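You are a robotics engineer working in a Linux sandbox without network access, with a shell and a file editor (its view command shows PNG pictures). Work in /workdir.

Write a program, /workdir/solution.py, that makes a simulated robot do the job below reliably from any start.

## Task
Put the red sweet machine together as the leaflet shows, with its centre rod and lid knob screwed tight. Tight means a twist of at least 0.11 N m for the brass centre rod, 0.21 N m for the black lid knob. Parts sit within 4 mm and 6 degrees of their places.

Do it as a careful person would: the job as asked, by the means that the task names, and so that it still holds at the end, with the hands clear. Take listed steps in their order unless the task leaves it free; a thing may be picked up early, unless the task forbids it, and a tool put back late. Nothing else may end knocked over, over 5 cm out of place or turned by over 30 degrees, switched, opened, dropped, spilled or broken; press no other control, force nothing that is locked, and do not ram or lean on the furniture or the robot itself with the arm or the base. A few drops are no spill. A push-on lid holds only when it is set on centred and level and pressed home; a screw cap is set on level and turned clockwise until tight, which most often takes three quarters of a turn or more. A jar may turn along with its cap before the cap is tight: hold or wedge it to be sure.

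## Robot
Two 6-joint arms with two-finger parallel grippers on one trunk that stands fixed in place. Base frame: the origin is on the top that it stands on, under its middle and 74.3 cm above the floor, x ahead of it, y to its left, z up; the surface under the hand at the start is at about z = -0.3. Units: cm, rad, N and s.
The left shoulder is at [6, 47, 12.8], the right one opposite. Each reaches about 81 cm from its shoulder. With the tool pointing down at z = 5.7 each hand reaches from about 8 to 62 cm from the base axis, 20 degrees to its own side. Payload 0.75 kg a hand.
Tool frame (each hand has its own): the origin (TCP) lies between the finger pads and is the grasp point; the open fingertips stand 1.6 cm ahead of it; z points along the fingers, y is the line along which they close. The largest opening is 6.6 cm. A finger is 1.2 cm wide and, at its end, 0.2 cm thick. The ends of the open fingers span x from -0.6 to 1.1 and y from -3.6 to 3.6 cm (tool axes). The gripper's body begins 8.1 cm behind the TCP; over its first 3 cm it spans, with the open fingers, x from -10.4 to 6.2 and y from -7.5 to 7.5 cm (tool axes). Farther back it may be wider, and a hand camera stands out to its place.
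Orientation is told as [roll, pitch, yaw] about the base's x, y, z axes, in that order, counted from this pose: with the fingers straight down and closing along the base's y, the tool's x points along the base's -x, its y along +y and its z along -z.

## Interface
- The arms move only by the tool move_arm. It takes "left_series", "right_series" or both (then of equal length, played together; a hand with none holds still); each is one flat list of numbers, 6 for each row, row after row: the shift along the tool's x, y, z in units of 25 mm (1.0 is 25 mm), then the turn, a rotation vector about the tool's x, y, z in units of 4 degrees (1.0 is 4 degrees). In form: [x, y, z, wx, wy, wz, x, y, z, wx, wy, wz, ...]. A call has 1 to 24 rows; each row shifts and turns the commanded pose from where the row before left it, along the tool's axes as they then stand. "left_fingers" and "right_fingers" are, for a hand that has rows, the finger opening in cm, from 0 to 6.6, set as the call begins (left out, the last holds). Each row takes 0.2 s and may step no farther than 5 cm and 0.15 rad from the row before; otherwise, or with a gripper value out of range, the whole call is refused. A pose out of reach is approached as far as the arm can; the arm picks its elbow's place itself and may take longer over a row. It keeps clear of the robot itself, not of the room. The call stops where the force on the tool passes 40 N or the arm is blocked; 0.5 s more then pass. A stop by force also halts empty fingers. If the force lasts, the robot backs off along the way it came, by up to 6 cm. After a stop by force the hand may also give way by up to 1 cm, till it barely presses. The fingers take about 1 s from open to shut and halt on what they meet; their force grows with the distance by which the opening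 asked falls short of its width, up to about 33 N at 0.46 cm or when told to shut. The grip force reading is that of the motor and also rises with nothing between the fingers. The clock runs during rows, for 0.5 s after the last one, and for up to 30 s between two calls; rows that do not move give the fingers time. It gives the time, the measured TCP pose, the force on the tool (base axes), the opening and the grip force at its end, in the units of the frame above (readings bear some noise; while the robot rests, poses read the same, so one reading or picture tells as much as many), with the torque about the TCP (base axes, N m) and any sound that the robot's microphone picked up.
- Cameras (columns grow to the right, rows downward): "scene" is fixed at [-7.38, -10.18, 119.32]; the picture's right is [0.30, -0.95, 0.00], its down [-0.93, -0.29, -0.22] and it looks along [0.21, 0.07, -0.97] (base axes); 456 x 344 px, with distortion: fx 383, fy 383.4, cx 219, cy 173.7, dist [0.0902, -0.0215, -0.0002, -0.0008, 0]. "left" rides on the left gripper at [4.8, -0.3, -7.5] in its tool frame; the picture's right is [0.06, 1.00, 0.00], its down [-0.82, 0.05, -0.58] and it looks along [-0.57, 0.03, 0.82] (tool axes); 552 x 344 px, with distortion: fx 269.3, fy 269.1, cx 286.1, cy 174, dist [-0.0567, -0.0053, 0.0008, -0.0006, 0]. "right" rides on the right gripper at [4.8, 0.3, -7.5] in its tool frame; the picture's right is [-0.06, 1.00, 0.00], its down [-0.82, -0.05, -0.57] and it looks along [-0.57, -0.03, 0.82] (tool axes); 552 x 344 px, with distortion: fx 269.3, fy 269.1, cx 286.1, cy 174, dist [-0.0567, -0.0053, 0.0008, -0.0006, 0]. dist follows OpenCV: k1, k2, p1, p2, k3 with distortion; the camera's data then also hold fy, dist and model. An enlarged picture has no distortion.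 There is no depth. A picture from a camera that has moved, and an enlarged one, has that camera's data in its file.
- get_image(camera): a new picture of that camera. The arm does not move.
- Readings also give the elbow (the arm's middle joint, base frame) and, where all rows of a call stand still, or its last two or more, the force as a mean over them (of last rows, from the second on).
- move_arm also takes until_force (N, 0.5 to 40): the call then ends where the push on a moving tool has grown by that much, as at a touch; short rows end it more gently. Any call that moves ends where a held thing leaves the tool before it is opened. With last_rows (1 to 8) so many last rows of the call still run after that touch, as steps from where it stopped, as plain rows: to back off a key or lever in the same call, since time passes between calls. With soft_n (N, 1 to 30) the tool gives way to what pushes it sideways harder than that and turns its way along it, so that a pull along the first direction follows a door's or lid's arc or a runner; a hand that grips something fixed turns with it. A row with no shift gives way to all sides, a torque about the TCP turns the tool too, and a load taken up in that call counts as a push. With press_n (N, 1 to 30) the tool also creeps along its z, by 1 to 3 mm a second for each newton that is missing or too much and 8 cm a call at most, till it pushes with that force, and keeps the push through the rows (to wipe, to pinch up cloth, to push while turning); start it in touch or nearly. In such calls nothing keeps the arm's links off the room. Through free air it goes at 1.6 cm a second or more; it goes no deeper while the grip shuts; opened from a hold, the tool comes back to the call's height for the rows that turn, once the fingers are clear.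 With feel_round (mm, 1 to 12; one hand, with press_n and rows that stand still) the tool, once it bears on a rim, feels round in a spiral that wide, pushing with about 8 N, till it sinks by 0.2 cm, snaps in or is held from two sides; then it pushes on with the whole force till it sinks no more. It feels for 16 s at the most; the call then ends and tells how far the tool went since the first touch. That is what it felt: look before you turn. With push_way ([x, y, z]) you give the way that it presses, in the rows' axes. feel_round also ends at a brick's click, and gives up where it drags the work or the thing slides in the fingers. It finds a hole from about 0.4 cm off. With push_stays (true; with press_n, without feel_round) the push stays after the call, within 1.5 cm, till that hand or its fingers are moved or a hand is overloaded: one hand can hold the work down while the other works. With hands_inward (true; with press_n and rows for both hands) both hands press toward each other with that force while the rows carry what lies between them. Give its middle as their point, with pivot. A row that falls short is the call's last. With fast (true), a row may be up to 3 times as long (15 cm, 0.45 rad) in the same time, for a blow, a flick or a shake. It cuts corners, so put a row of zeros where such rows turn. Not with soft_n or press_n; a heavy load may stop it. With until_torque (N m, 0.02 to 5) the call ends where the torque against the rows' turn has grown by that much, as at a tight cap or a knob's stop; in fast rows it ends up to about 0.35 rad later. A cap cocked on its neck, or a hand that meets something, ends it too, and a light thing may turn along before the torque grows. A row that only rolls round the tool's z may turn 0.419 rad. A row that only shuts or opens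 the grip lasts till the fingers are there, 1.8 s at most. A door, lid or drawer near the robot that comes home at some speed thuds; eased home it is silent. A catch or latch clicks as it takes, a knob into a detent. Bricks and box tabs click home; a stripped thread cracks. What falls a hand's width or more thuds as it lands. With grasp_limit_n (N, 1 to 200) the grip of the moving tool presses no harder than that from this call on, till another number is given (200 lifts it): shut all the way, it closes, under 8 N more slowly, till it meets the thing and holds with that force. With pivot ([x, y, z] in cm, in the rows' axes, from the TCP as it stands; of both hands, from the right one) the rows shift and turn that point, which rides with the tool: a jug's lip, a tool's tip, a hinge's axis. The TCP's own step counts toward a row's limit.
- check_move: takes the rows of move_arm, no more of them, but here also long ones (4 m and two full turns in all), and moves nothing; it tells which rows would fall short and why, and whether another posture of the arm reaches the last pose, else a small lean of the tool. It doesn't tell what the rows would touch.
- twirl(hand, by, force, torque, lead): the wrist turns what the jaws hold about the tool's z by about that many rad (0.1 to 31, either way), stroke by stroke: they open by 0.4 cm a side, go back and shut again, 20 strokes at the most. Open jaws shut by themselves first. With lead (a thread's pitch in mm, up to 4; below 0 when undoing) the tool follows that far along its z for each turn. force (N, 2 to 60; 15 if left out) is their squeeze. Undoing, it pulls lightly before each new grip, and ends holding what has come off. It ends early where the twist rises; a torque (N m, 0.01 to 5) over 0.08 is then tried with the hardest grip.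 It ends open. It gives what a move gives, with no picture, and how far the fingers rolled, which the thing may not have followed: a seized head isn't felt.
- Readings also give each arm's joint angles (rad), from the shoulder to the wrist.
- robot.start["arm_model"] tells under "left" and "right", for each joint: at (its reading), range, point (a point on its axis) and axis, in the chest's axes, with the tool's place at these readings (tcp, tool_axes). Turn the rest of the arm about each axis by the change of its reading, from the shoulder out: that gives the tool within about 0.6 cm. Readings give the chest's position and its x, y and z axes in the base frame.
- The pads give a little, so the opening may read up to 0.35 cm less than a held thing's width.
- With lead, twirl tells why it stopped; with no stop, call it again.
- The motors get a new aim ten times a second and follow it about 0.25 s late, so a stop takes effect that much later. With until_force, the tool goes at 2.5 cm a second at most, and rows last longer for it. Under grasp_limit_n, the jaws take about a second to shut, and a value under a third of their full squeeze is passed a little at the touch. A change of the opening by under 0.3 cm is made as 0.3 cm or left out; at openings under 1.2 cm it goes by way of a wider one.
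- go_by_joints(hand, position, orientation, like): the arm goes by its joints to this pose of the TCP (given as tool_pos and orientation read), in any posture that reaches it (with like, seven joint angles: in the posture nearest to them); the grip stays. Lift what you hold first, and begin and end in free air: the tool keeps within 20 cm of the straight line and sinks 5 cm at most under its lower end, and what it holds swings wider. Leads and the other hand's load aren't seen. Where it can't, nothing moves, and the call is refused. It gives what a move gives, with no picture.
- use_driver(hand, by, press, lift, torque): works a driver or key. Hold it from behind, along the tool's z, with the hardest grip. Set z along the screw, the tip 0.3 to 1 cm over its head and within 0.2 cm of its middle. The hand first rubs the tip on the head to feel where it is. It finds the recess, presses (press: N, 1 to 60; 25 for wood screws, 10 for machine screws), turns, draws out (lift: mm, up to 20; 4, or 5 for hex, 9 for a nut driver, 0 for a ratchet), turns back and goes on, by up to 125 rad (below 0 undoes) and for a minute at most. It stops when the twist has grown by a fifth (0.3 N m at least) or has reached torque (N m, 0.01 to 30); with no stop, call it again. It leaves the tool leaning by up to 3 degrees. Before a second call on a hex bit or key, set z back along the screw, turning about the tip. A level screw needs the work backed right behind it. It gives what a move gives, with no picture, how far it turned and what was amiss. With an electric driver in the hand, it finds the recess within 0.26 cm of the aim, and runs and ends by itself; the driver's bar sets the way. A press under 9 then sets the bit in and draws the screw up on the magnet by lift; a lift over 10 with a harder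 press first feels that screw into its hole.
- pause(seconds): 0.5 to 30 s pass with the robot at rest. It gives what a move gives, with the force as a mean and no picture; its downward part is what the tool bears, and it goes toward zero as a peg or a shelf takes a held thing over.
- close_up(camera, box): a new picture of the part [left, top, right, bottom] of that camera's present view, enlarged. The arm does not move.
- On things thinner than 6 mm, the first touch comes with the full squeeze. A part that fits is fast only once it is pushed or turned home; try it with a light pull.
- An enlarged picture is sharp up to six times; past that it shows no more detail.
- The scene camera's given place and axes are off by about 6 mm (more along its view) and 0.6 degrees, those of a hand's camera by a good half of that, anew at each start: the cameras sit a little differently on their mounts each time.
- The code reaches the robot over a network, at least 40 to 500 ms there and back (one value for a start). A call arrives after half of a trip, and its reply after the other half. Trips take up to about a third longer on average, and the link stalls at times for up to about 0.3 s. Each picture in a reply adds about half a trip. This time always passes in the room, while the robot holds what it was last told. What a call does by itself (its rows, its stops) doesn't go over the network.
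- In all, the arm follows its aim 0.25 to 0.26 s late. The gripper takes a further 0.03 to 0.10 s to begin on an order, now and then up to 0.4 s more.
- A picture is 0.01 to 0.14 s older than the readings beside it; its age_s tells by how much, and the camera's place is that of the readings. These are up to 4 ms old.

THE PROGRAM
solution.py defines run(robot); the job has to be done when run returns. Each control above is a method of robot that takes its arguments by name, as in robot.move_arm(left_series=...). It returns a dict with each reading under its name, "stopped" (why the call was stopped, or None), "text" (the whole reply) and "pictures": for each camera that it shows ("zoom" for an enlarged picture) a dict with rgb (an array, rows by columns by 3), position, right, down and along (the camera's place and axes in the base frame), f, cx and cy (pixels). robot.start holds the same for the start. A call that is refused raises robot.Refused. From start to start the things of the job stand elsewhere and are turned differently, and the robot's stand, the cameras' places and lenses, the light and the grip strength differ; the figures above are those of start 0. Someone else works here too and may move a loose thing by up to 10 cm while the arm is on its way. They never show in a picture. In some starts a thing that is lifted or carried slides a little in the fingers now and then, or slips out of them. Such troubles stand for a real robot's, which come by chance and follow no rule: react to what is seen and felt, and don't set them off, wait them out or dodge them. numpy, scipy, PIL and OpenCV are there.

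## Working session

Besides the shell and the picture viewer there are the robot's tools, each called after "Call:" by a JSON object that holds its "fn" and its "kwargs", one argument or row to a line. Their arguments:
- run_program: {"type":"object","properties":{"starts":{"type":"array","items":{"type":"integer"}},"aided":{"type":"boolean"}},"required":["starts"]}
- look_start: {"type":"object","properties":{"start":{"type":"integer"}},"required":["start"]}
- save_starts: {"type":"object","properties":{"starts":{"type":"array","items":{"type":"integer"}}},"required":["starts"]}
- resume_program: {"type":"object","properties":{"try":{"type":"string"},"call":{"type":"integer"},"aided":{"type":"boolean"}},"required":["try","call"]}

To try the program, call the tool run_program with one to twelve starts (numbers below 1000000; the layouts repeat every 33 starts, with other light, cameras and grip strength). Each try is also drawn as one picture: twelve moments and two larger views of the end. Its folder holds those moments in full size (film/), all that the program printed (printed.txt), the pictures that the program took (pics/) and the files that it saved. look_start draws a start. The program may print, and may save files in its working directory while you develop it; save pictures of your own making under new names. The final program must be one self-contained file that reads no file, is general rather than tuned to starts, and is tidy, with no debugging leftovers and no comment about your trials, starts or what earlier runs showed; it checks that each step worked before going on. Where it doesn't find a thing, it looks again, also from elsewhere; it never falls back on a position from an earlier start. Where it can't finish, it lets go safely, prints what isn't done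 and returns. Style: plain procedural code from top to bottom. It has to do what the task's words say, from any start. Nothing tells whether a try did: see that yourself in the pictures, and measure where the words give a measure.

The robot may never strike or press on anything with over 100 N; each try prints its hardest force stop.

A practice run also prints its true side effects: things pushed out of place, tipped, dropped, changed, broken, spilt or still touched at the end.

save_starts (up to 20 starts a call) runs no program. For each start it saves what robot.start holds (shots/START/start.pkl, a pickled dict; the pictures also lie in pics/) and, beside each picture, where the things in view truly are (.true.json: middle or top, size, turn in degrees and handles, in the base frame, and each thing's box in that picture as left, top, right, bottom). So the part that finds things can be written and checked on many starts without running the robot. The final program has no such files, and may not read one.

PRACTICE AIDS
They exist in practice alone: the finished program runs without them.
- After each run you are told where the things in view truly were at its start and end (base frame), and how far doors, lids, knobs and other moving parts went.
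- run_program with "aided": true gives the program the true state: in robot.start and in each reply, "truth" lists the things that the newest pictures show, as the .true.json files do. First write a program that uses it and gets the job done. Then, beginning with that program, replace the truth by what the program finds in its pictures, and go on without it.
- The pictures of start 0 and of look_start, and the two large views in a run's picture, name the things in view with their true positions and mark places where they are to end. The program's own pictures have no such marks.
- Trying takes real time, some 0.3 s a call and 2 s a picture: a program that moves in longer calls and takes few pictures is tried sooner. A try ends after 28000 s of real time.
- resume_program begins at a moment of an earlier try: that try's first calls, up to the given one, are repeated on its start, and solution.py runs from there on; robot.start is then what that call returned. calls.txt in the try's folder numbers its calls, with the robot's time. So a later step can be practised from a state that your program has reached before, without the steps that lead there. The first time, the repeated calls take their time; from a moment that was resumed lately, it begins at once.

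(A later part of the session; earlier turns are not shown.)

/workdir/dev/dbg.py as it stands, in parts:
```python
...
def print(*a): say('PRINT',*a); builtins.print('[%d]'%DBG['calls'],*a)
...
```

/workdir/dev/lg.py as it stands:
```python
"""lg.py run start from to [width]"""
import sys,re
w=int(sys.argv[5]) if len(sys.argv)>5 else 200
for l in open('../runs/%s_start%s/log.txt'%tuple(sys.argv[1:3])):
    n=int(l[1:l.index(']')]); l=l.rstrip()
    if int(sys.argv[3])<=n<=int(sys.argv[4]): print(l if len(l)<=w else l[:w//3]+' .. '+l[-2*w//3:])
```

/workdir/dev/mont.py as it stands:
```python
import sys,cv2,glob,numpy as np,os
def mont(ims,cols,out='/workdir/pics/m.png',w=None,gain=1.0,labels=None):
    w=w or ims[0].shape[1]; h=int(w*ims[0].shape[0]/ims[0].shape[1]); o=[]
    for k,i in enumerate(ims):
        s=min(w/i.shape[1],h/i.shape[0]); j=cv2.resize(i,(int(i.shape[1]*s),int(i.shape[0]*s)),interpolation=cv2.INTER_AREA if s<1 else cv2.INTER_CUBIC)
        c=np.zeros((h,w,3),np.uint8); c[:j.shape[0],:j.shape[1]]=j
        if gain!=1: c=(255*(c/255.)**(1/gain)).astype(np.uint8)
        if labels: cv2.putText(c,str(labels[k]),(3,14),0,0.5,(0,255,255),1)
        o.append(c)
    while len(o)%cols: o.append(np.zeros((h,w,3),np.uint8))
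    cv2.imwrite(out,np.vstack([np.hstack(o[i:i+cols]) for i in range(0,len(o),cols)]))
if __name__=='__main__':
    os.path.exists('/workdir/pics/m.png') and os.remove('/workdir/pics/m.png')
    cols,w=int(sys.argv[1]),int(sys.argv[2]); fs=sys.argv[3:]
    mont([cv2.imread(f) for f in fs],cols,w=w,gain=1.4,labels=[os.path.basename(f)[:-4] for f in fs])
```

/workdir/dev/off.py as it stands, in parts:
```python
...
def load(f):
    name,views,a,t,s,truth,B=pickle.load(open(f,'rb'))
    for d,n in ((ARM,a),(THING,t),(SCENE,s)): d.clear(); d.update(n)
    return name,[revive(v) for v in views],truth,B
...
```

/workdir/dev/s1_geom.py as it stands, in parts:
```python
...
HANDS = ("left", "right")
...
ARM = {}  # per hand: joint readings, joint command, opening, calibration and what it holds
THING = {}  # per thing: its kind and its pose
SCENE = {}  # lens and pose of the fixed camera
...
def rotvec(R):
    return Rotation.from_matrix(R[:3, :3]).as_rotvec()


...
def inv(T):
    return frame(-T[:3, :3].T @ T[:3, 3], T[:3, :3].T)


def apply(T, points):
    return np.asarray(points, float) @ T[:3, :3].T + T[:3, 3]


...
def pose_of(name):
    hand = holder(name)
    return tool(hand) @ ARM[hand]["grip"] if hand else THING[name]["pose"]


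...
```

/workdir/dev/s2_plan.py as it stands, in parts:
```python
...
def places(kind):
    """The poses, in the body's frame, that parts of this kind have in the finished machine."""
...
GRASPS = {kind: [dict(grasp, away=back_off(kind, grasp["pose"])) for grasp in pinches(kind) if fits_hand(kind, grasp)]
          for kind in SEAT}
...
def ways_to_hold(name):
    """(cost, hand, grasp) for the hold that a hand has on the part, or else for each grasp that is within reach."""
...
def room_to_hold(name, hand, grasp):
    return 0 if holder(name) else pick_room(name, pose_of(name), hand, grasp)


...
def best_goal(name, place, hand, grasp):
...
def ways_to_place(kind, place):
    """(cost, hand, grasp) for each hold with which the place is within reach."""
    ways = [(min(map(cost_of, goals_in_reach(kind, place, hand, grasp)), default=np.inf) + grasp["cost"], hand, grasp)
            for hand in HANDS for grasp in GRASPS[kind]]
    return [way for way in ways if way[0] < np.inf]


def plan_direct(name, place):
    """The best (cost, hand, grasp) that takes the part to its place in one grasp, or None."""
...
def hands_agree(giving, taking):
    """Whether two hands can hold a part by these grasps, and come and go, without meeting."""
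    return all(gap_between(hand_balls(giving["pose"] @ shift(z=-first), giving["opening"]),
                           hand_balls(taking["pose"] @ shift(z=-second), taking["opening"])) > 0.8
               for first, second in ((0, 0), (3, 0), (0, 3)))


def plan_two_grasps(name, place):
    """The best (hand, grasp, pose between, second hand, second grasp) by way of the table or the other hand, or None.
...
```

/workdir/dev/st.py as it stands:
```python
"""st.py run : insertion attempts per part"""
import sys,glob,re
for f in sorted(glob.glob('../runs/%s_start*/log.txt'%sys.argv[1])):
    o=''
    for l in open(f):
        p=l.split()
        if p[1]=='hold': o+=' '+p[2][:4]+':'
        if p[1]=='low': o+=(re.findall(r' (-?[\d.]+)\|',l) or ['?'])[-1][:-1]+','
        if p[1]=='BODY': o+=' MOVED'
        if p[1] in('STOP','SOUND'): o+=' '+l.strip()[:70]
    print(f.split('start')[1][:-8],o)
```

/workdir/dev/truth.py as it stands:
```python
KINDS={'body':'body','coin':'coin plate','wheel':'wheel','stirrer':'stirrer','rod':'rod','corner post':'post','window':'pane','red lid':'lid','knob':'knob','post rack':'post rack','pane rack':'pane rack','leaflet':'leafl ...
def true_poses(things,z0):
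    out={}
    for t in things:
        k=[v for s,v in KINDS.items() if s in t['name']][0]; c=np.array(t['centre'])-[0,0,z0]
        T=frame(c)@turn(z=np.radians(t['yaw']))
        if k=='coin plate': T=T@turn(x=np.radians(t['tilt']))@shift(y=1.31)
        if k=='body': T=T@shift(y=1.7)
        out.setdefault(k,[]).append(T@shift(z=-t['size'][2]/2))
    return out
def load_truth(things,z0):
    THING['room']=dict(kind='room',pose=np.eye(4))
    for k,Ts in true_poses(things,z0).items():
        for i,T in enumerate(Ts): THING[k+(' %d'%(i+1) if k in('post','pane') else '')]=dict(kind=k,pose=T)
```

```bash
cd /workdir/dev; cat off.py; cat > a.py <<'E'
exec(open('off.py').read())
a,t,s,si,c=pickle.load(open('../runs/038_start104/state_890.pkl','rb')); ARM.update(a); THING.update(t); SCENE.update(s)
for h in HANDS: print(h,ARM[h]['offset'].round(3),ARM[h]['q'].round(2))
for n in THING:
    if THING[n]['kind'] in('pane','post','rod'): print(n,THING[n].get('fitted'),pose_of(n)[:3,3].round(2),np.degrees(rotvec(inv(pose_of('body'))@pose_of(n))).round(1))
for place in places('pane'):
    W=ways_to_place('pane',place)
    print((pose_of('body')@place)[:3,3].round(1),len(W),min(map(cost_of,W)))
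    for cst,h,g in sorted(W,key=lambda w:w[0])[:400]:
        b=best_goal('pane 3',place,h,g)
        if b: print('   ok',h,g['tilt'],apply(g['pose'],(0,0,1)).round(1),round(cst,2),round(b[0],2))
E
python3 a.py | head -70
```

```text
"""offline helpers: exec this, then load(dumpfile) -> name, views, truth, B"""
import glob,pickle,sys,time,json,os
for f in sorted(glob.glob('s[0-9]_*.py'))+['truth.py']: exec(compile(open(f).read(),f,'exec'))
from mont import mont
np.set_printoptions(suppress=True,linewidth=200,precision=2)
def revive(v):
    rgb=cv2.imdecode(v['rgb'],1)
    if 'local' not in v: v=dict(v,blocks=(apply(inv(v['pose']),v['blocks'][0]),v['blocks'][1]))
    return dict(v,rgb=rgb,tone=cv2.GaussianBlur(16*np.sqrt(rgb.astype(np.float32)+4),(0,0),0.8))
def load(f):
    name,views,a,t,s,truth,B=pickle.load(open(f,'rb'))
    for d,n in ((ARM,a),(THING,t),(SCENE,s)): d.clear(); d.update(n)
    return name,[revive(v) for v in views],truth,B
def drawn(view,items,k=2):
    im=cv2.resize(np.clip(view['tone']*1.05,0,255).astype(np.uint8)[...,::-1],None,fx=k,fy=k,interpolation=cv2.INTER_CUBIC).copy()
    for name,T,col in items:
        for p in visible_edges(view,name,T)[1]: cv2.circle(im,tuple(int(v) for v in ((p+.5)*k-.5)*8),10,col,-1,cv2.LINE_AA,3)
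    return im
def err(name,T,truth,B):
    k=kind_of(name); key=[s for s,v in KINDS.items() if v==k][0]
    mine=apply(inv(pose_of('body'))@T,(0,-1.31,2.75) if k=='coin plate' else middle_of(k))
    c=[mine-apply(inv(B),t['centre']) for t in truth if key in t['name']]
    return min(c,key=np.linalg.norm,default=np.full(3,np.nan))
def dumps(pattern,kinds=None):
    for f in sorted(glob.glob('../runs/'+pattern+'.pkl')):
        n=pickle.load(open(f,'rb'))[0]
        if kinds is None or n.rstrip(' 1234') in kinds: yield (f[8:-4].replace('_start','/'),)+load(f)
left [-0.    0.01 -0.01 -0.02 -0.03 -0.04] [-1.34 -0.28  1.94 -0.03  0.97 -0.05]
right [ 0.01  0.01  0.   -0.06 -0.01 -0.02] [-0.   -0.55  1.55  0.    1.95 -0.  ]
post 1 True [13.03 -7.55  8.76] [-0.2  0.1  0.7]
post 2 True [23.27 -5.91  8.76] [-0.2  0.1  0.5]
post 3 True [21.67  4.36  8.74] [ -0.   -0.1 -89.8]
post 4 True [11.41  2.79  8.72] [-0.1 -0.1 -0.7]
pane 1 True [16.63  3.56 10.49] [   0.4   -0.1 -179.6]
pane 2 True [22.49 -0.71 10.49] [ 0.4  0.4 89.5]
pane 3 None [10.32 27.2   0.6 ] [ -1.8   1.3 -83.4]
pane 4 None [15.1  28.63  0.61] [ -1.9   0.9 -83.2]
rod True [17.42 -1.54 12.57] [-0.2  0.3 -0. ]
[18.2 -6.7 10.5] 328 0.04000000000000001
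   ok right 8 [0.  0.  8.6] 0.04 0
   ok right -8 [0.  0.  8.6] 0.04 0
   ok right 8 [0.  0.  8.6] 0.04 0
   ok right -8 [0.  0.  8.6] 0.04 0
   ok right 16 [0.  0.  8.6] 0.16 0
   ok right -16 [0.  0.  8.6] 0.16 0
   ok right 16 [0.  0.  8.6] 0.16 0
   ok right -16 [0.  0.  8.6] 0.16 0
   ok right 0 [0.  0.  8.6] 0.22 0.22
   ok right 0 [0.  0.  8.6] 0.22 0.22
   ok right 0 [0. 0. 7.] 0.32 0.47
   ok right 0 [0. 0. 7.] 0.32 0.47
   ok right 8 [0. 0. 7.] 0.36 0.53
   ok right -8 [0. 0. 7.] 0.36 0.59
   ok right 8 [0. 0. 7.] 0.36 0.53
   ok right -8 [0. 0. 7.] 0.36 0.59
   ok right 8 [0.  0.  9.8] 0.38 0.1
   ok right -8 [0.  0.  9.8] 0.38 0.1
   ok right 8 [0.  0.  9.8] 0.38 0.1
   ok right -8 [0.  0.  9.8] 0.38 0.1
   ok right 25 [0.  0.  8.6] 0.39 0
   ok right -25 [0.  0.  8.6] 0.39 0
   ok right 25 [0.  0.  8.6] 0.39 0
   ok right -25 [0.  0.  8.6] 0.39 0
   ok right 16 [0.  0.  9.8] 0.4 0
   ok right -16 [0.  0.  9.8] 0.4 0
   ok right 16 [0.  0.  9.8] 0.4 0
   ok right -16 [0.  0.  9.8] 0.4 0
   ok right 8 [-2.   0.   8.6] 0.44 1.11
   ok right -8 [-2.   0.   8.6] 0.44 0
   ok right 8 [-2.   0.   8.6] 0.44 0
   ok right -8 [-2.   0.   8.6] 0.44 1.11
   ok right 8 [2.  0.  8.6] 0.44 0
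   ok right -8 [2.  0.  8.6] 0.44 1.11
   ok right 8 [2.  0.  8.6] 0.44 1.11
   ok right -8 [2.  0.  8.6] 0.44 0
   ok right 16 [0. 0. 7.] 0.48 0.26
   ok right -16 [0. 0. 7.] 0.48 0.25
   ok right 16 [0. 0. 7.] 0.48 0.26
   ok right -16 [0. 0. 7.] 0.48 0.25
   ok right 0 [-2.   0.   8.6] 0.55 0.39
   ok right 0 [-2.   0.   8.6] 0.55 0.39
   ok right 0 [2.  0.  8.6] 0.55 0.39
   ok right 0 [2.  0.  8.6] 0.55 0.39
   ok right -16 [-2.   0.   8.6] 0.56 0
   ok right 16 [-2.   0.   8.6] 0.56 0
   ok right 16 [2.  0.  8.6] 0.56 0
   ok right -16 [2.  0.  8.6] 0.56 0
   ok right 25 [0.  0.  9.8] 0.63 0
   ok right -25 [0.  0.  9.8] 0.63 0
   ok right 25 [0.  0.  9.8] 0.63 0
   ok right -25 [0.  0.  9.8] 0.63 0
   ok right 0 [-2.  0.  7.] 0.72 0.98
   ok right 0 [-2.  0.  7.] 0.72 0.98
   ok right 0 [2. 0. 7.] 0.72 0.98
   ok right 0 [2. 0. 7.] 0.72 0.98
   ok right 8 [-2.   0.   9.8] 0.75 0.12
   ok right -8 [-2.   0.   9.8] 0.75 0.12Exception ignored on flushing sys.stdout:
BrokenPipeError: [Errno 32] Broken pipe
```

```bash
cd /workdir/dev; cat > a.py <<'E'
exec(open('off.py').read())
a,t,s,si,c=pickle.load(open('../runs/038_start104/state_890.pkl','rb')); ARM.update(a); THING.update(t); SCENE.update(s)
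for place in sorted(places('pane'), key=lambda place: -min(map(cost_of, ways_to_place('pane', place)), default=0)):
    W=ways_to_place('pane',place)
    ok=[(h,g['tilt'],tuple(apply(g['pose'],(0,0,1)).round(1)[[0,2]].tolist())) for cst,h,g in sorted(W,key=lambda w:w[0]) if best_goal('pane 3',place,h,g)]
    print((pose_of('body')@place)[:3,3].round(1),len(W),min(map(cost_of,W)),len(ok),ok[:6])
    for n in ('pane 3','pane 4'):
        t0=time.time(); d=plan_direct(n,place); p=plan_two_grasps(n,place)
        f=lambda g:(g['tilt'],apply(g['pose'],(0,0,1)).round(1))
        print('  ',n,d and (d[0],d[1],f(d[2])),p and (p[0],f(p[1]),p[3],f(p[4])),time.time()-t0)
E
python3 a.py | head -70
```

```text
[16.6  3.6 10.5] 446 0.5417962928012513 0 []
   pane 3 None None 1.274275779724121
   pane 4 None None 1.1934354305267334
[22.5 -0.8 10.5] 486 0.16000000000000003 0 []
   pane 3 None None 1.5360937118530273
   pane 4 None None 1.4499175548553467
[18.2 -6.7 10.5] 328 0.04000000000000001 112 [('right', 8, (0.0, 8.6)), ('right', -8, (0.0, 8.6)), ('right', 8, (0.0, 8.6)), ('right', -8, (0.0, 8.6)), ('right', 16, (0.0, 8.6)), ('right', -16, (0.0, 8.6))]
   pane 3 None None 2.1543097496032715
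   pane 4 None None 2.0570056438446045
[12.2 -2.4 10.5] 404 0.04000000000000001 154 [('right', 8, (0.0, 8.6)), ('right', -8, (0.0, 8.6)), ('right', 8, (0.0, 8.6)), ('right', -8, (0.0, 8.6)), ('left', 16, (0.0, 8.6)), ('left', 16, (0.0, 8.6))]
   pane 3 None ('left', (-35, array([0., 0., 7.])), 'right', (25, array([2. , 0. , 9.8]))) 2.2177178859710693
   pane 4 (np.float64(1.8983798673445333), 'left', (8, array([0., 0., 7.]))) ('left', (-35, array([0., 0., 7.])), 'right', (25, array([2. , 0. , 9.8]))) 2.0966169834136963
```

```bash
cd /workdir/dev; cat > a.py <<'E'
exec(open('off.py').read())
a,t,s,si,c=pickle.load(open('../runs/038_start104/state_890.pkl','rb')); ARM.update(a); THING.update(t); SCENE.update(s)
place=sorted(places('pane'), key=lambda place: -min(map(cost_of, ways_to_place('pane', place)), default=0))[2]
def f(g):
    p=apply(g['pose'],(0,0,1)).round(1); z=g['pose'][:3,2]
    return '%d@%g,%g%s'%(round(np.degrees(np.arctan2(-z[0],-z[2]))),p[0],p[2],'ab'[int(g['pose'][1,1]>0)])
S=[(c,h,g) for c,h,g in ways_to_place('pane',place) if best_goal('pane 3',place,h,g)]
print('place',sorted(set(h[0]+f(g) for c,h,g in S)))
print('reach but no room',sorted(set(h[0]+f(g) for c,h,g in ways_to_place('pane',place) if not best_goal('pane 3',place,h,g)))[::6])
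for n in ('pane 3','pane 4'):
    F=[(c,h,g) for c,h,g in ways_to_hold(n) if room_to_hold(n,h,g)<np.inf]
    print(n,sorted(set(h[0]+f(g) for c,h,g in F)))
    print([(f(a[2]),f(b[2])) for a in F for b in S if a[1]!=b[1] and hands_agree(a[2],b[2])])
print(len(GRASPS['pane']))
print([(f(a),f(b[2])) for a in GRASPS['pane'] for b in S if hands_agree(a,b[2])][::40])
E
python3 a.py | head -70
```

```text
place ['r-16@-2,9.8a', 'r-16@-2,9.8b', 'r-16@0,7a', 'r-16@0,7b', 'r-16@0,8.6a', 'r-16@0,8.6b', 'r-16@0,9.8a', 'r-16@0,9.8b', 'r-16@2,7a', 'r-16@2,7b', 'r-16@2,8.6a', 'r-16@2,8.6b', 'r-16@2,9.8a', 'r-16@2,9.8b', 'r-25@0,8.6a', 'r-25@0,8.6b', 'r-25@0,9.8a', 'r-25@0,9.8b', 'r-25@2,7a', 'r-25@2,8.6a', 'r-25@2,8.6b', 'r-25@2,9.8a', 'r-25@2,9.8b', 'r-35@0,9.8a', 'r-35@0,9.8b', 'r-35@2,7a', 'r-35@2,8.6a', 'r-35@2,8.6b', 'r-35@2,9.8a', 'r-35@2,9.8b', 'r-45@2,8.6a', 'r-45@2,9.8a', 'r-45@2,9.8b', 'r-55@2,9.8a', 'r-8@-2,8.6a', 'r-8@-2,8.6b', 'r-8@-2,9.8a', 'r-8@-2,9.8b', 'r-8@0,7a', 'r-8@0,7b', 'r-8@0,8.6a', 'r-8@0,8.6b', 'r-8@0,9.8a', 'r-8@0,9.8b', 'r-8@2,7a', 'r-8@2,7b', 'r-8@2,8.6a', 'r-8@2,8.6b', 'r-8@2,9.8a', 'r-8@2,9.8b', 'r0@-2,7a', 'r0@-2,7b', 'r0@-2,8.6a', 'r0@-2,8.6b', 'r0@0,7a', 'r0@0,7b', 'r0@0,8.6a', 'r0@0,8.6b', 'r0@2,7a', 'r0@2,7b', 'r0@2,8.6a', 'r0@2,8.6b', 'r16@-2,7a', 'r16@-2,7b', 'r16@-2,8.6a', 'r16@-2,8.6b', 'r16@-2,9.8a', 'r16@-2,9.8b', 'r16@0,7a', 'r16@0,7b', 'r16@0,8.6a', 'r16@0,8.6b', 'r16@0,9.8a', 'r16@0,9.8b', 'r16@2,9.8a', 'r16@2,9.8b', 'r25@-2,7b', 'r25@-2,8.6a', 'r25@-2,8.6b', 'r25@-2,9.8a', 'r25@-2,9.8b', 'r25@0,8.6a', 'r25@0,8.6b', 'r25@0,9.8a', 'r25@0,9.8b', 'r35@-2,7b', 'r35@-2,8.6a', 'r35@-2,8.6b', 'r35@-2,9.8a', 'r35@-2,9.8b', 'r35@0,9.8a', 'r35@0,9.8b', 'r45@-2,8.6b', 'r45@-2,9.8a', 'r45@-2,9.8b', 'r55@-2,9.8b', 'r8@-2,7a', 'r8@-2,7b', 'r8@-2,8.6a',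 'r8@-2,8.6b', 'r8@-2,9.8a', 'r8@-2,9.8b', 'r8@0,7a', 'r8@0,7b', 'r8@0,8.6a', 'r8@0,8.6b', 'r8@0,9.8a', 'r8@0,9.8b', 'r8@2,8.6a', 'r8@2,8.6b', 'r8@2,9.8a', 'r8@2,9.8b']
reach but no room ['r-16@-2,7a', 'r-25@-2,8.6a', 'r-25@2,7b', 'r-35@-2,9.8b', 'r-45@-2,7a', 'r-45@0,7a', 'r-45@2,7a', 'r-55@-2,8.6b', 'r-55@0,8.6b', 'r-65@-2,7a', 'r-65@0,7a', 'r-65@2,8.6a', 'r-78@-2,8.6a', 'r-78@0,8.6a', 'r-78@2,8.6a', 'r-90@-2,7a', 'r-90@0,7a', 'r-90@2,7a', 'r16@2,7a', 'r25@0,7b', 'r25@2,9.8b', 'r35@2,7a', 'r45@-2,7a', 'r45@0,8.6b', 'r45@2,8.6b', 'r55@0,7a', 'r55@2,7a', 'r65@-2,8.6a', 'r65@0,8.6a', 'r65@2,8.6a', 'r78@-2,8.6a', 'r78@0,8.6a', 'r78@2,8.6a', 'r90@-2,7a', 'r90@0,7a', 'r90@2,7a']
pane 3 ['l-16@-2,7a', 'l-16@-2,8.6a', 'l-16@-2,9.8a', 'l-16@0,7a', 'l-16@0,8.6a', 'l-16@0,9.8a', 'l-16@2,7a', 'l-16@2,8.6a', 'l-16@2,9.8a', 'l-25@-2,7a', 'l-25@-2,8.6a', 'l-25@-2,9.8a', 'l-25@0,7a', 'l-25@0,8.6a', 'l-25@0,9.8a', 'l-25@2,7a', 'l-25@2,8.6a', 'l-25@2,9.8a', 'l-35@-2,8.6a', 'l-35@-2,9.8a', 'l-35@0,7a', 'l-35@0,8.6a', 'l-35@0,9.8a', 'l-35@2,7a', 'l-35@2,8.6a', 'l-35@2,9.8a', 'l-45@0,9.8a', 'l-45@2,8.6a', 'l-45@2,9.8a', 'l-8@-2,7a', 'l-8@-2,8.6a', 'l-8@-2,9.8a', 'l-8@0,7a', 'l-8@0,8.6a', 'l-8@0,9.8a', 'l-8@2,7a', 'l-8@2,8.6a', 'l-8@2,9.8a', 'l0@-2,7a', 'l0@-2,8.6a', 'l0@-2,9.8a', 'l0@0,7a', 'l0@0,8.6a', 'l0@0,9.8a', 'l0@2,7a', 'l0@2,8.6a', 'l0@2,9.8a', 'l8@-2,7a', 'l8@-2,8.6a', 'l8@-2,9.8a', 'l8@0,8.6a', 'l8@0,9.8a']
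[]
pane 4 ['l-16@-2,7a', 'l-16@-2,8.6a', 'l-16@-2,9.8a', 'l-16@0,7a', 'l-16@0,8.6a', 'l-16@0,9.8a', 'l-16@2,7a', 'l-16@2,8.6a', 'l-16@2,9.8a', 'l-25@-2,7a', 'l-25@-2,8.6a', 'l-25@-2,9.8a', 'l-25@0,7a', 'l-25@0,8.6a', 'l-25@0,9.8a', 'l-25@2,7a', 'l-25@2,8.6a', 'l-25@2,9.8a', 'l-35@-2,8.6a', 'l-35@-2,9.8a', 'l-35@0,7a', 'l-35@0,8.6a', 'l-35@0,9.8a', 'l-35@2,7a', 'l-35@2,8.6a', 'l-35@2,9.8a', 'l-45@0,9.8a', 'l-45@2,8.6a', 'l-45@2,9.8a', 'l-8@-2,7a', 'l-8@-2,8.6a', 'l-8@-2,9.8a', 'l-8@0,7a', 'l-8@0,8.6a', 'l-8@0,9.8a', 'l-8@2,7a', 'l-8@2,8.6a', 'l-8@2,9.8a', 'l0@-2,7a', 'l0@-2,8.6a', 'l0@-2,9.8a', 'l0@0,7a', 'l0@0,8.6a', 'l0@0,9.8a', 'l0@2,7a', 'l0@2,8.6a', 'l0@2,9.8a', 'l16@-2,9.8a', 'l8@-2,7a', 'l8@-2,8.6a', 'l8@-2,9.8a', 'l8@0,7a', 'l8@0,8.6a', 'l8@0,9.8a']
[]
334
[('45@0,7b', '-16@-2,9.8b'), ('78@0,7b', '-16@0,9.8a'), ('-90@0,7b', '16@2,9.8a'), ('-55@0,7a', '16@2,9.8a'), ('-78@0,7a', '0@2,8.6a'), ('-90@0,7a', '25@0,9.8b'), ('-65@-2,7b', '16@0,8.6b'), ('-78@-2,7b', '25@-2,9.8a'), ('-90@-2,7b', '-25@0,9.8b'), ('-90@-2,7b', '16@2,9.8a'), ('-55@-2,7a', '0@2,8.6b'), ('-78@-2,7a', '16@0,8.6b'), ('-78@-2,7a', '-16@2,8.6b'), ('-90@-2,7a', '8@0,9.8a'), ('-90@-2,7a', '16@2,9.8b'), ('-90@-2,8.6b', '-16@2,7b'), ('-78@-2,8.6a', '0@2,8.6b'), ('-55@-2,9.8b', '8@2,9.8b'), ('-90@-2,9.8b', '16@2,9.8a'), ('-90@-2,9.8a', '-8@2,9.8b'), ('55@2,7b', '-8@-2,9.8b'), ('78@2,7b', '8@0,8.6a'), ('78@2,7b', '16@2,9.8b'), ('90@2,7b', '-16@0,9.8a'), ('90@2,7b', '-16@2,9.8a'), ('78@2,7a', '-25@0,8.6a'), ('-78@2,7a', '16@2,9.8a'), ('90@2,7a', '-8@-2,9.8a'), ('65@2,8.6b', '8@-2,8.6a'), ('90@2,8.6b', '-8@-2,9.8a'), ('90@2,8.6a', '-8@-2,8.6b'), ('78@2,9.8b', '8@-2,9.8a'), ('78@2,9.8a', '0@-2,8.6a')]
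```

```bash
cd /workdir/dev; echo ---115; python3 lg.py 038 115 355 412 230; echo ---120; python3 lg.py 038 120 195 250 230; echo ---126; python3 lg.py 038 126 795 835 230;  python3 lg.py 038 126 895 910 230; python3 lg.py 038 126 1110 1175 230
```

```text
---115
[356] inspect stirrer bo:0.93/195 bo:0.98/234 st:0.89/178 (-0.00 -0.00 -0.01|0.1 0.0 0.2) TRUE [ 0.03  0.03 11.85] yaw 90 tilt 0  err [-0.05  0.01 -0.02]
[356]   off goal (0.02 -0.04 0.03|0.1 0.0 0.4)
[356] CHECKPOINT stirrer t=0 real=1052
[356] PICK rod left tilt 25 [0.  0.  6.5]
[358] look rod ro:0.87/138 ro:0.87/138 ro:0.88/139 ro:0.91/143 ro:0.87/138 ro:0.88/139 ro:0.89/141 (0.10 -0.13 -0.19|-0.1 0.2 0.0) TRUE [16.22  8.9   5.95] yaw 10 tilt 0  err [0.02 0.06 0.01]
[361] look rod ro:0.78/247 ro:0.82/129 ro:0.83/130 ro:0.82/129 ro:0.86/135 ro:0.84/132 ro:0.84/132 (0.03 0.12 0.03|0.2 -0.1 -0.0) TRUE [16.22  8.9   5.95] yaw 10 tilt 0  err [-0.04  0.16  0.04]
[367]   settled (-0.05 -0.02 0.13|-0.0 -0.1 -0.1) from 0.11
[368]   width 1.9
[381] hold rod bo:0.83/185 bo:0.83/177 bo:0.93/100 ro:0.34/142 ro:0.74/315 ro:0.73/312 (-0.15 -0.05 -1.47|0.2 0.8 -0.1) TRUE [-0.2  -0.13 19.65] yaw -37 tilt 0  err [0.02 0.01 0.11]
[381] PRINT Trying again: the rod has slid in the fingers
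[394] hold rod bo:0.93/224 bo:0.93/186 bo:0.97/93 ro:0.72/299 ro:0.72/299 ro:0.72/299 (-0.06 0.04 -0.09|0.1 -0.1 -0.1) TRUE [-0.07  0.05 21.05] yaw -37 tilt 0  err [-0.03 -0.01  0.03]
[395]   settled (0.12 0.09 0.10|0.2 0.1 0.0) from 0.14
[409]   low (-2 -7 1.15|1)(0 -9 1.04|4)(1 -8 1.02|2)(1 -9 0.89|0)(1 -9 0.89|1)(-2 -1 0.89|3)(3 7 0.70|2)(3 7 0.69|2)(-10 2 0.31|1)(-9 3 0.22|3)(-5 3 0.08|2)(-4 -2 -0.02|8)(-1 -1 -0.02|10)(1 0 -0.02|12)
---120
[195]   settled (-0.12 -0.06 -0.17|0.0 0.1 -0.2) from 0.13
[211]   low (5 -37 6.30|4)(2 -40 5.93|4)(4 -39 5.64|3)(4 -39 5.37|-2)(10 -22 ..  -22 4.86|-2)(-1 -12 5.03|-7)(-5 -9 4.82|2)(-1 -5 4.64|2)(0 -6 4.40|4)(1 -5 4.41|-7)(-9 -6 4.43|2)(-7 -5 4.36|7)(-8 -5 4.35|9)(-8 -6 4.34|8)(-7 -7 4.33|8)
[217]   settled (0.44 -0.11 -1.56|-1.5 -0.1 -0.8) from 0.87
[217] PRINT Trying again: something is in the way of the right hand
[232] hold coin plate bo:0.86/125 bo:0.94/250 bo:0.87/167 co:0.83/181 co:0.84/183 co:0.85/185 (0.05 0.09 -0.40|2.7 -0.2 -0.2) TRUE [-0.11 -8.15 14.35] yaw -1 tilt 3  err [ 0.1  -0.07  0.05]
[233]   settled (0.13 0.12 -0.10|0.2 -0.2 -0.1) from 0.14
---126
[796]   settled (0.07 -0.04 -0.06|0.1 0.3 0.0) from 0.10
[797]   width 0.2
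[810] hold pane 1 bo:0.94/94 bo:0.94/87 bo:0.00/0 pa:0.58/202 pa:0.67/237 pa:0.66/233 (-0.10 0.01 -0.37|0.2 -1.3 0.1) TRUE [ 0.    5.5  27.95] yaw -180 tilt 1  err [ 0.   -0.04  0.06]
[810] PRINT Trying again: a straight move of the left hand is out of reach
[823] hold pane 1 bo:0.94/102 bo:0.96/125 bo:0.00/0 pa:0.72/244 pa:0.72/244 pa:0.72/244 (0.08 0.02 0.08|0.0 0.1 0.5) TRUE [ 0.3   5.4  27.65] yaw -180 tilt 1  err [ 0.02 -0.05  0.17]
[824]   settled (-0.07 0.05 -0.27|-0.2 -0.1 -0.2) from 0.27
[900]   settled (0.03 0.05 0.04|-0.4 -0.5 0.1) from 0.18
[901]   width 0.2
[903] PRINT The left arm goes on by relative steps: it found no way there; nothing moved
[1114] inspect pane 3 bo:0.71/74 bo:0.76/93 pa:0.74/203 (-0.00 0.20 0.05|-1.0 1.5 0.6) TRUE [-0.1  -5.2  15.95] yaw -180 tilt 0  err [ 0.02 -0.03  0.07]
[1114]   off goal (-0.07 -0.02 0.07|0.1 -0.1 0.2)
[1114] CHECKPOINT pane t=0 real=2820
[1115] PICK lid right tilt -25 [0.   0.   2.22]
[1117] look lid li:0.99/148 li:0.99/148 li:0.99/148 li:0.99/148 li:0.99/148 li:0.99/148 li:0.99/148 (0.02 -0.04 0.02|0.1 -0.0 0.0) TRUE [46.5  -8.1   1.35] yaw 128 tilt 0  err [0.03 0.25 0.05]
[1121] look lid li:0.92/224 li:0.95/89 li:0.96/90 li:0.95/89 li:0.95/89 li:0.95/89 li:0.95/89 (-0.01 0.03 -0.04|0.1 -0.1 -0.4) TRUE [46.5  -8.1   1.35] yaw 128 tilt 0  err [0.01 0.22 0.01]
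[1124]   settled (0.02 0.04 0.04|-0.0 0.2 0.0) from 0.05
[1125]   width 3.55
[1137] hold lid bo:0.75/96 bo:0.72/93 bo:0.00/0 li:0.43/143 li:0.43/140 li:0.80/269 (0.19 0.01 0.08|-1.0 -11.4 -0.3) TRUE [ 0.3   0.1  27.25] yaw 0 tilt 12  err [ 0.07 -0.09  0.13]
[1137] PRINT Trying again: the lid has slid in the fingers
[1151] hold lid bo:0.75/87 bo:0.43/35 bo:0.40/40 bo:0.37/37 bo:0.77/92 bo:0.00/0 li:0.82/260 li:0.82/260 li:0.82/260 (-0.06 -0.02 0.02|0.3 0.1 -0.0) TRUE [ 0.    0.   27.15] yaw 0 tilt 0  err [-0.05 -0.07  0.06]
[1152]   settled (-0.09 -0.01 0.13|0.0 0.0 0.1) from 0.16
```

```bash
cd /workdir/dev; echo ---123; python3 lg.py 038 123 570 665 330; echo ---99;  python3 lg.py 038 99 0 1381 230 | grep -E "hold|PRINT|PICK|SOUND|STOP"; python3 st.py 038
```

```text
---123
[575] inspect post 1 bo:0.85/156 bo:0.91/163 po:0.79/266 (0.19 -0.01 -0.01|0.1 1.2 0.0) TRUE [ 5.21  5.18 15.15] yaw -180 tilt 0  err [-0.01 -0.   -0.02]
[575]   off goal (0.02 -0.03 0.03|-0.1 -0.2 -0.1)
[575] CHECKPOINT post t=0 real=1506
[575] PICK post 2 right tilt 0 [0.  0.  9.5]
[577] look post 2 po:0.92/158 po:0.91/156 po:0.90/154 po:0.92/158 po:0.92/159 po:0.91/157 po:0.92/158 (0.11 0.29 -0.11|0.8 -0.6 -0.6) TRUE [-18.29 -15.19   7.05] yaw -172 tilt 0  err [-0.14  0.46 -0.17]
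[580] look post 2 po:0.81/244 po:0.79/100 po:0.77/97 po:0.67/84 po:0.79/99 po:0.90/113 po:0.84/106 (-0.07 -0.33 0.08|-0.8 -0.1 0.5) TRUE [-18.29 -15.19   7.05] yaw -172 tilt 0  err [-0.17  0.13 -0.09]
[583]   settled (-0.09 -0.08 0.08|0.2 0.0 -0.0) from 0.09
[584]   width 1.53
[598] hold post 2 bo:0.93/163 bo:0.96/165 bo:0.98/98 po:0.86/345 po:0.86/345 po:0.86/345 (0.02 0.03 0.01|0.4 -0.1 0.3) TRUE [-5.04  5.11 18.45] yaw -180 tilt 0  err [-0.1   0.13 -0.06]
[599]   settled (0.06 -0.02 0.04|-0.1 0.0 0.2) from 0.06
[613]   low (0 2 2.56|3)(7 3 2.40|3)(-11 4 2.06|1)(-11 4 2.06|0)(-11 4 2.06|-2)(-11 4 2.06|-4)(-11 4 2.06|-1)(-12 1 2.06|-6)(-6 0 2.06|-3)(8 -4 2.07|-1)(36 -6 1.99|4)(29 -2 1.81|6)(30 -3 1.81|9)(31 -3 1.83|11)
[615]   settled (-0.02 -0.09 0.11|0.1 0.1 -0.1) from 0.11
[620]   low (-6 -6 2.33|2)(7 1 2.26|4)(-15 2 1.80|5)(-6 0 1.79|9)(12 0 1.79|12)
[621]   settled (-0.00 0.06 -0.01|-0.1 0.2 0.1) from 0.06
[629]   low (-13 6 2.48|4)(0 6 2.43|0)(1 -1 2.25|3)(4 -2 2.01|3)(0 -3 1.81|2)(0 -3 1.79|5)(4 -3 1.79|8)(7 -3 1.79|10)
[630] PRINT Trying again: the post 2 doesn't go into its seat
[644] hold post 2 bo:0.94/145 bo:0.97/163 bo:0.89/91 po:0.87/375 po:0.89/382 po:0.88/378 (-0.11 -0.03 -0.25|-0.2 2.6 -0.3) TRUE [-5.36  5.28 18.15] yaw -180 tilt 3  err [ 0.03  0.11 -0.09]
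[645]   settled (-0.13 0.14 0.06|-0.0 0.4 -0.3) from 0.14
[660]   low (2 6 2.49|3)(-10 2 2.20|3)(-10 2 2.20|1)(-10 -2 2.20|1)(-10 -2 2.20|-2)(-10 -2 2.20|-2)(-9 -7 2.20|-5)(-2 -8 2.20|-2)(8 -7 2.21|2)(28 -12 2.22|3)(18 -12 1.90|1)(21 -13 1.78|7)(22 -13 1.78|6)(22 -11 1.78|10)(24 -11 1.79|12)
[662]   settled (0.06 0.03 0.17|0.0 -0.1 -0.1) from 0.17
---99
[166] PICK coin plate right tilt -16 [0.  0.  4.7]
[193] hold coin plate bo:0.89/180 bo:0.91/202 bo:0.88/164 co:0.82/168 co:0.82/168 co:0.82/168 (0.00 0.02 -0.02|0.5 0.8 0.6) TRUE [ 0.07 -8.21 14.15] yaw 0 tilt 1  err [-0.06 -0.11  0.07]
[224] PICK wheel right tilt 0 [0.   0.   1.75]
[245] hold wheel bo:0.89/166 bo:0.93/220 bo:0.80/37 wh:0.31/70 wh:0.91/250 wh:0.80/222 (0.07 0.01 -0.36|0.0 2.6 7.0) TRUE [ 0.06 -0.   16.25] yaw -113 tilt 3  err [0.04 0.03 0.02]
[245] PRINT Trying again: the wheel has slid in the fingers
[262] hold wheel bo:0.98/193 bo:0.94/242 bo:0.96/48 wh:0.71/323 wh:0.71/323 wh:0.71/323 (-0.02 -0.01 -0.03|-0.2 -0.4 0.1) TRUE [-0.04 -0.1  16.35] yaw -119 tilt 0  err [ 0.02  0.02 -0.05]
[300] PICK stirrer left tilt -8 [0.  0.  0.9]
[325] hold stirrer bo:0.87/216 bo:0.89/218 bo:0.98/108 st:0.58/117 st:0.74/149 st:0.55/112 (0.18 -0.18 -0.06|-1.8 -1.6 -5.2) TRUE [-0.13  0.31 16.25] yaw 85 tilt 3  err [-0.03 -0.08  0.03]
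[325] PRINT Trying again: the stirrer has slid in the fingers
[339] hold stirrer bo:0.85/197 bo:0.89/209 bo:0.98/109 st:0.82/174 st:0.82/174 st:0.82/174 (-0.01 0.03 0.03|-0.2 0.2 0.1) TRUE [ 0.06 -0.   15.95] yaw 90 tilt 0  err [ 0.04 -0.05  0.03]
[375] PICK rod right tilt -8 [0.  0.  6.5]
[405] hold rod bo:0.94/210 bo:0.94/210 bo:0.93/82 ro:0.72/224 ro:0.72/224 ro:0.72/224 (-0.03 0.02 0.03|-0.2 -0.3 0.0) TRUE [-0.04  0.   21.15] yaw -19 tilt 0  err [0.02 0.02 0.04]
[540] PRINT The rod held a twist of 0.21 N m.
[548] PICK post 1 right tilt 16 [0.  0.  9.5]
[570] hold post 1 bo:0.91/171 bo:0.99/177 bo:0.87/55 po:0.69/304 po:0.69/304 po:0.69/304 (-0.00 0.03 0.02|0.3 -0.2 -1.2) TRUE [-5.23 -5.22 18.45] yaw 90 tilt 0  err [-0.04  0.1  -0.02]
[609] PICK post 2 right tilt 0 [0.  0.  9.5]
[634] hold post 2 bo:0.92/145 bo:0.92/123 bo:0.93/75 po:0.63/218 po:0.78/271 po:0.78/269 (-0.08 0.05 -1.69|-0.3 -0.0 0.3) TRUE [ 5.14  5.22 16.75] yaw -180 tilt 0  err [0.02 0.01 0.07]
[634] PRINT Trying again: the post 2 has slid in the fingers
[649] hold post 2 bo:0.97/165 bo:0.93/154 bo:0.88/70 po:0.82/316 po:0.82/316 po:0.82/316 (0.02 0.00 -0.16|0.3 -0.0 0.1) TRUE [ 5.14  5.22 18.15] yaw -180 tilt 0  err [ 0.05 -0.01 -0.03]
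[678] PICK post 3 right tilt 0 [0.  0.  9.5]
[700] hold post 3 bo:0.97/140 bo:0.88/138 bo:0.89/63 po:0.78/286 po:0.78/286 po:0.78/286 (0.00 -0.01 0.03|-0.4 0.3 -1.0) TRUE [-5.26  5.19 18.35] yaw -180 tilt 0  err [ 0.07  0.05 -0.01]
[732] PICK post 4 right tilt 0 [0.  0.  9.5]
[758] hold post 4 bo:0.95/124 bo:0.96/130 bo:0.97/73 po:0.78/320 po:0.78/320 po:0.78/320 (0.01 0.04 -0.02|0.0 -0.3 0.8) TRUE [ 5.38 -5.19 18.35] yaw -179 tilt 1  err [-0.04  0.05 -0.02]
[791] PICK pane 1 left tilt 25 [0.  0.  8.6]
[814] hold pane 1 bo:0.88/100 bo:0.94/99 bo:0.91/21 pa:0.77/278 pa:0.77/278 pa:0.77/278 (-0.02 -0.02 0.01|0.2 -0.1 -0.8) TRUE [ 0.07 -5.3  28.45] yaw 0 tilt 0  err [-0.01  0.04  0.09]
[863] PICK pane 2 left tilt 35 [0.  0.  9.8]
[885] hold pane 2 bo:0.90/95 bo:0.81/108 bo:0.00/0 pa:0.64/219 pa:0.68/234 pa:0.68/234 (0.03 0.11 0.16|0.0 -0.6 -0.2) TRUE [-5.25 -0.22 28.55] yaw -90 tilt 0  err [-0.06  0.14  0.07]
[935] PICK pane 4 left tilt -35 [-2.  0.  7.]
[952] PICK pane 4 right tilt -25 [0.  0.  9.8]
[982] hold pane 4 bo:0.91/98 bo:0.82/87 bo:0.68/36 pa:0.71/273 pa:0.71/273 pa:0.71/273 (-0.02 0.03 0.10|-0.5 -0.1 -0.1) TRUE [-0.37  5.02 28.65] yaw -180 tilt 0  err [0.08 0.09 0.05]
[1030] PICK pane 3 left tilt 25 [0.  0.  8.6]
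[1054] hold pane 3 bo:0.65/76 bo:0.67/79 bo:0.64/75 bo:0.71/64 bo:0.77/27 pa:0.65/235 pa:0.66/240 pa:0.64/231 (0.12 0.07 -0.01|-0.1 0.2 -0.2) TRUE [ 5.06 -0.08 28.25] yaw -90 tilt 0  err [0.01 0.12 0.04]
[1103] PICK lid right tilt 8 [0.  0.  2.1]
[1115] STOP stopped in row 1 (right hand): the held thing left the tool; the commanded pose is now the measured one
[1115] PRINT Trying again: the lid has slipped out of the fingers
[1146] PICK lid right tilt 8 [0.  0.  2.1]
[1171] hold lid bo:0.74/84 bo:0.79/84 bo:0.00/0 li:0.91/248 li:0.91/248 li:0.91/248 (0.05 0.07 0.08|0.2 0.1 -0.4) TRUE [ 0.06 -0.   27.35] yaw -90 tilt 1  err [-0.06 -0.07  0.05]
[1209] PICK knob right tilt 0 [0.  0.  0.9]
[1232] hold knob li:0.89/154 li:0.91/162 li:0.82/47 kn:0.76/59 kn:0.76/59 kn:0.77/60 (-0.00 -0.06 0.01|-0.8 -1.7 -0.0) TRUE [-0.04  0.   27.15] yaw 126 tilt 2  err [-0.    0.09 -0.08]
[1373] PRINT The knob held a twist of 0.29 N m.
[1380] PRINT The sweet machine is assembled.
104  coin:1.8, whee:0.0, stir:0.0, rod:-0.1, post:-0.0, post:-0.0, post:0.0, post:0.0, pane:0.0, pane:0.1,-0.0,
107 -0.0, coin:4.2,1.8, whee:0.0, stir:0.0, rod:-0.1, post:0.0, post:0.0, post:0.0, post:0.0, pane:-0.1, pane:-0.0, pane:0.0, pane:0.0, lid:0.0, knob:0.0,
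111  coin:1.6, whee:0.1, stir:2.4,0.0, rod:-0.0, post:0.0, post:0.0, post:0.0, post:0.0, pane:0.0, pane:0.0, pane:0.0, pane:0.0, lid:0.0, knob:0.0,
115 0.4, coin:1.8, whee:0.0, stir:0.0, rod: rod:-0.0, post:0.0, post:0.0, post:0.1, post:0.0, pane:0.0, pane:0.1, pane:0.0, pane:0.0, lid:0.1, knob:-0.0,
120  coin:4.3, coin:1.6, whee:0.0, stir:0.0, rod:-0.0, post:-0.0, post:0.0, post:-0.0, post:-0.0, pane:-0.0, pane:0.0, pane:0.0, pane:0.0, lid:0.0, knob:-0.0,
123  coin:1.7, whee:-0.0, stir:0.0, rod:-0.0, post:0.0, post:1.8,1.7,1.7, post:1.7,-0.0, post:0.0, post:0.0, pane:0.0, pane:0.1, pane:-0.0, pane:0.1, lid:0.0, knob:0.0,
124  coin:1.7, whee:0.1, stir:0.0, rod:-0.0, post:0.0, post:0.0, post:0.0, post:0.0, pane:0.0, pane:0.1, pane:0.0, pane:0.0, lid:0.0, knob:-0.0,
126  coin:1.8, whee:-0.0, stir:0.0, rod:-0.0, post:0.0, post:0.0, post:0.0, post:0.0, pane: pane:0.1, pane:0.0, pane:-0.0, pane:0.0, lid: lid:0.0, knob:-0.1,
129  coin:1.7, whee:0.0, stir:0.0, rod:-0.0, post:0.0, post:0.0, post:0.0, post:0.1, pane:-0.1, pane:0.0, pane:0.0, pane:0.0, lid:0.0, knob:-0.1,
97  coin:1.8, whee:0.0, stir:0.0, rod:-0.0, post:-0.0, post:-0.0, post:0.0, post:0.0, pane:0.0, pane:-0.0, pane:0.0, pane:0.0, lid:0.0, knob:-0.0,
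98 0.1, coin:1.8, whee:0.0, stir:0.0, rod:-0.0, post:0.0, post:-0.0, post:0.0, post:0.0, pane:0.0, pane:0.0, pane:0.0, pane:0.0, lid:0.0, knob:-0.0,
99  coin:1.7, whee: whee:-0.0, stir: stir:0.0, rod:-0.0, post:0.0, post: post:0.0, post:-0.0, post:-0.0, pane:0.0, pane:0.1, pane:0.0, pane:0.1, [1115] STOP stopped in row 1 (right hand): the held thing left the too lid:0.0, knob:-0.1,
```

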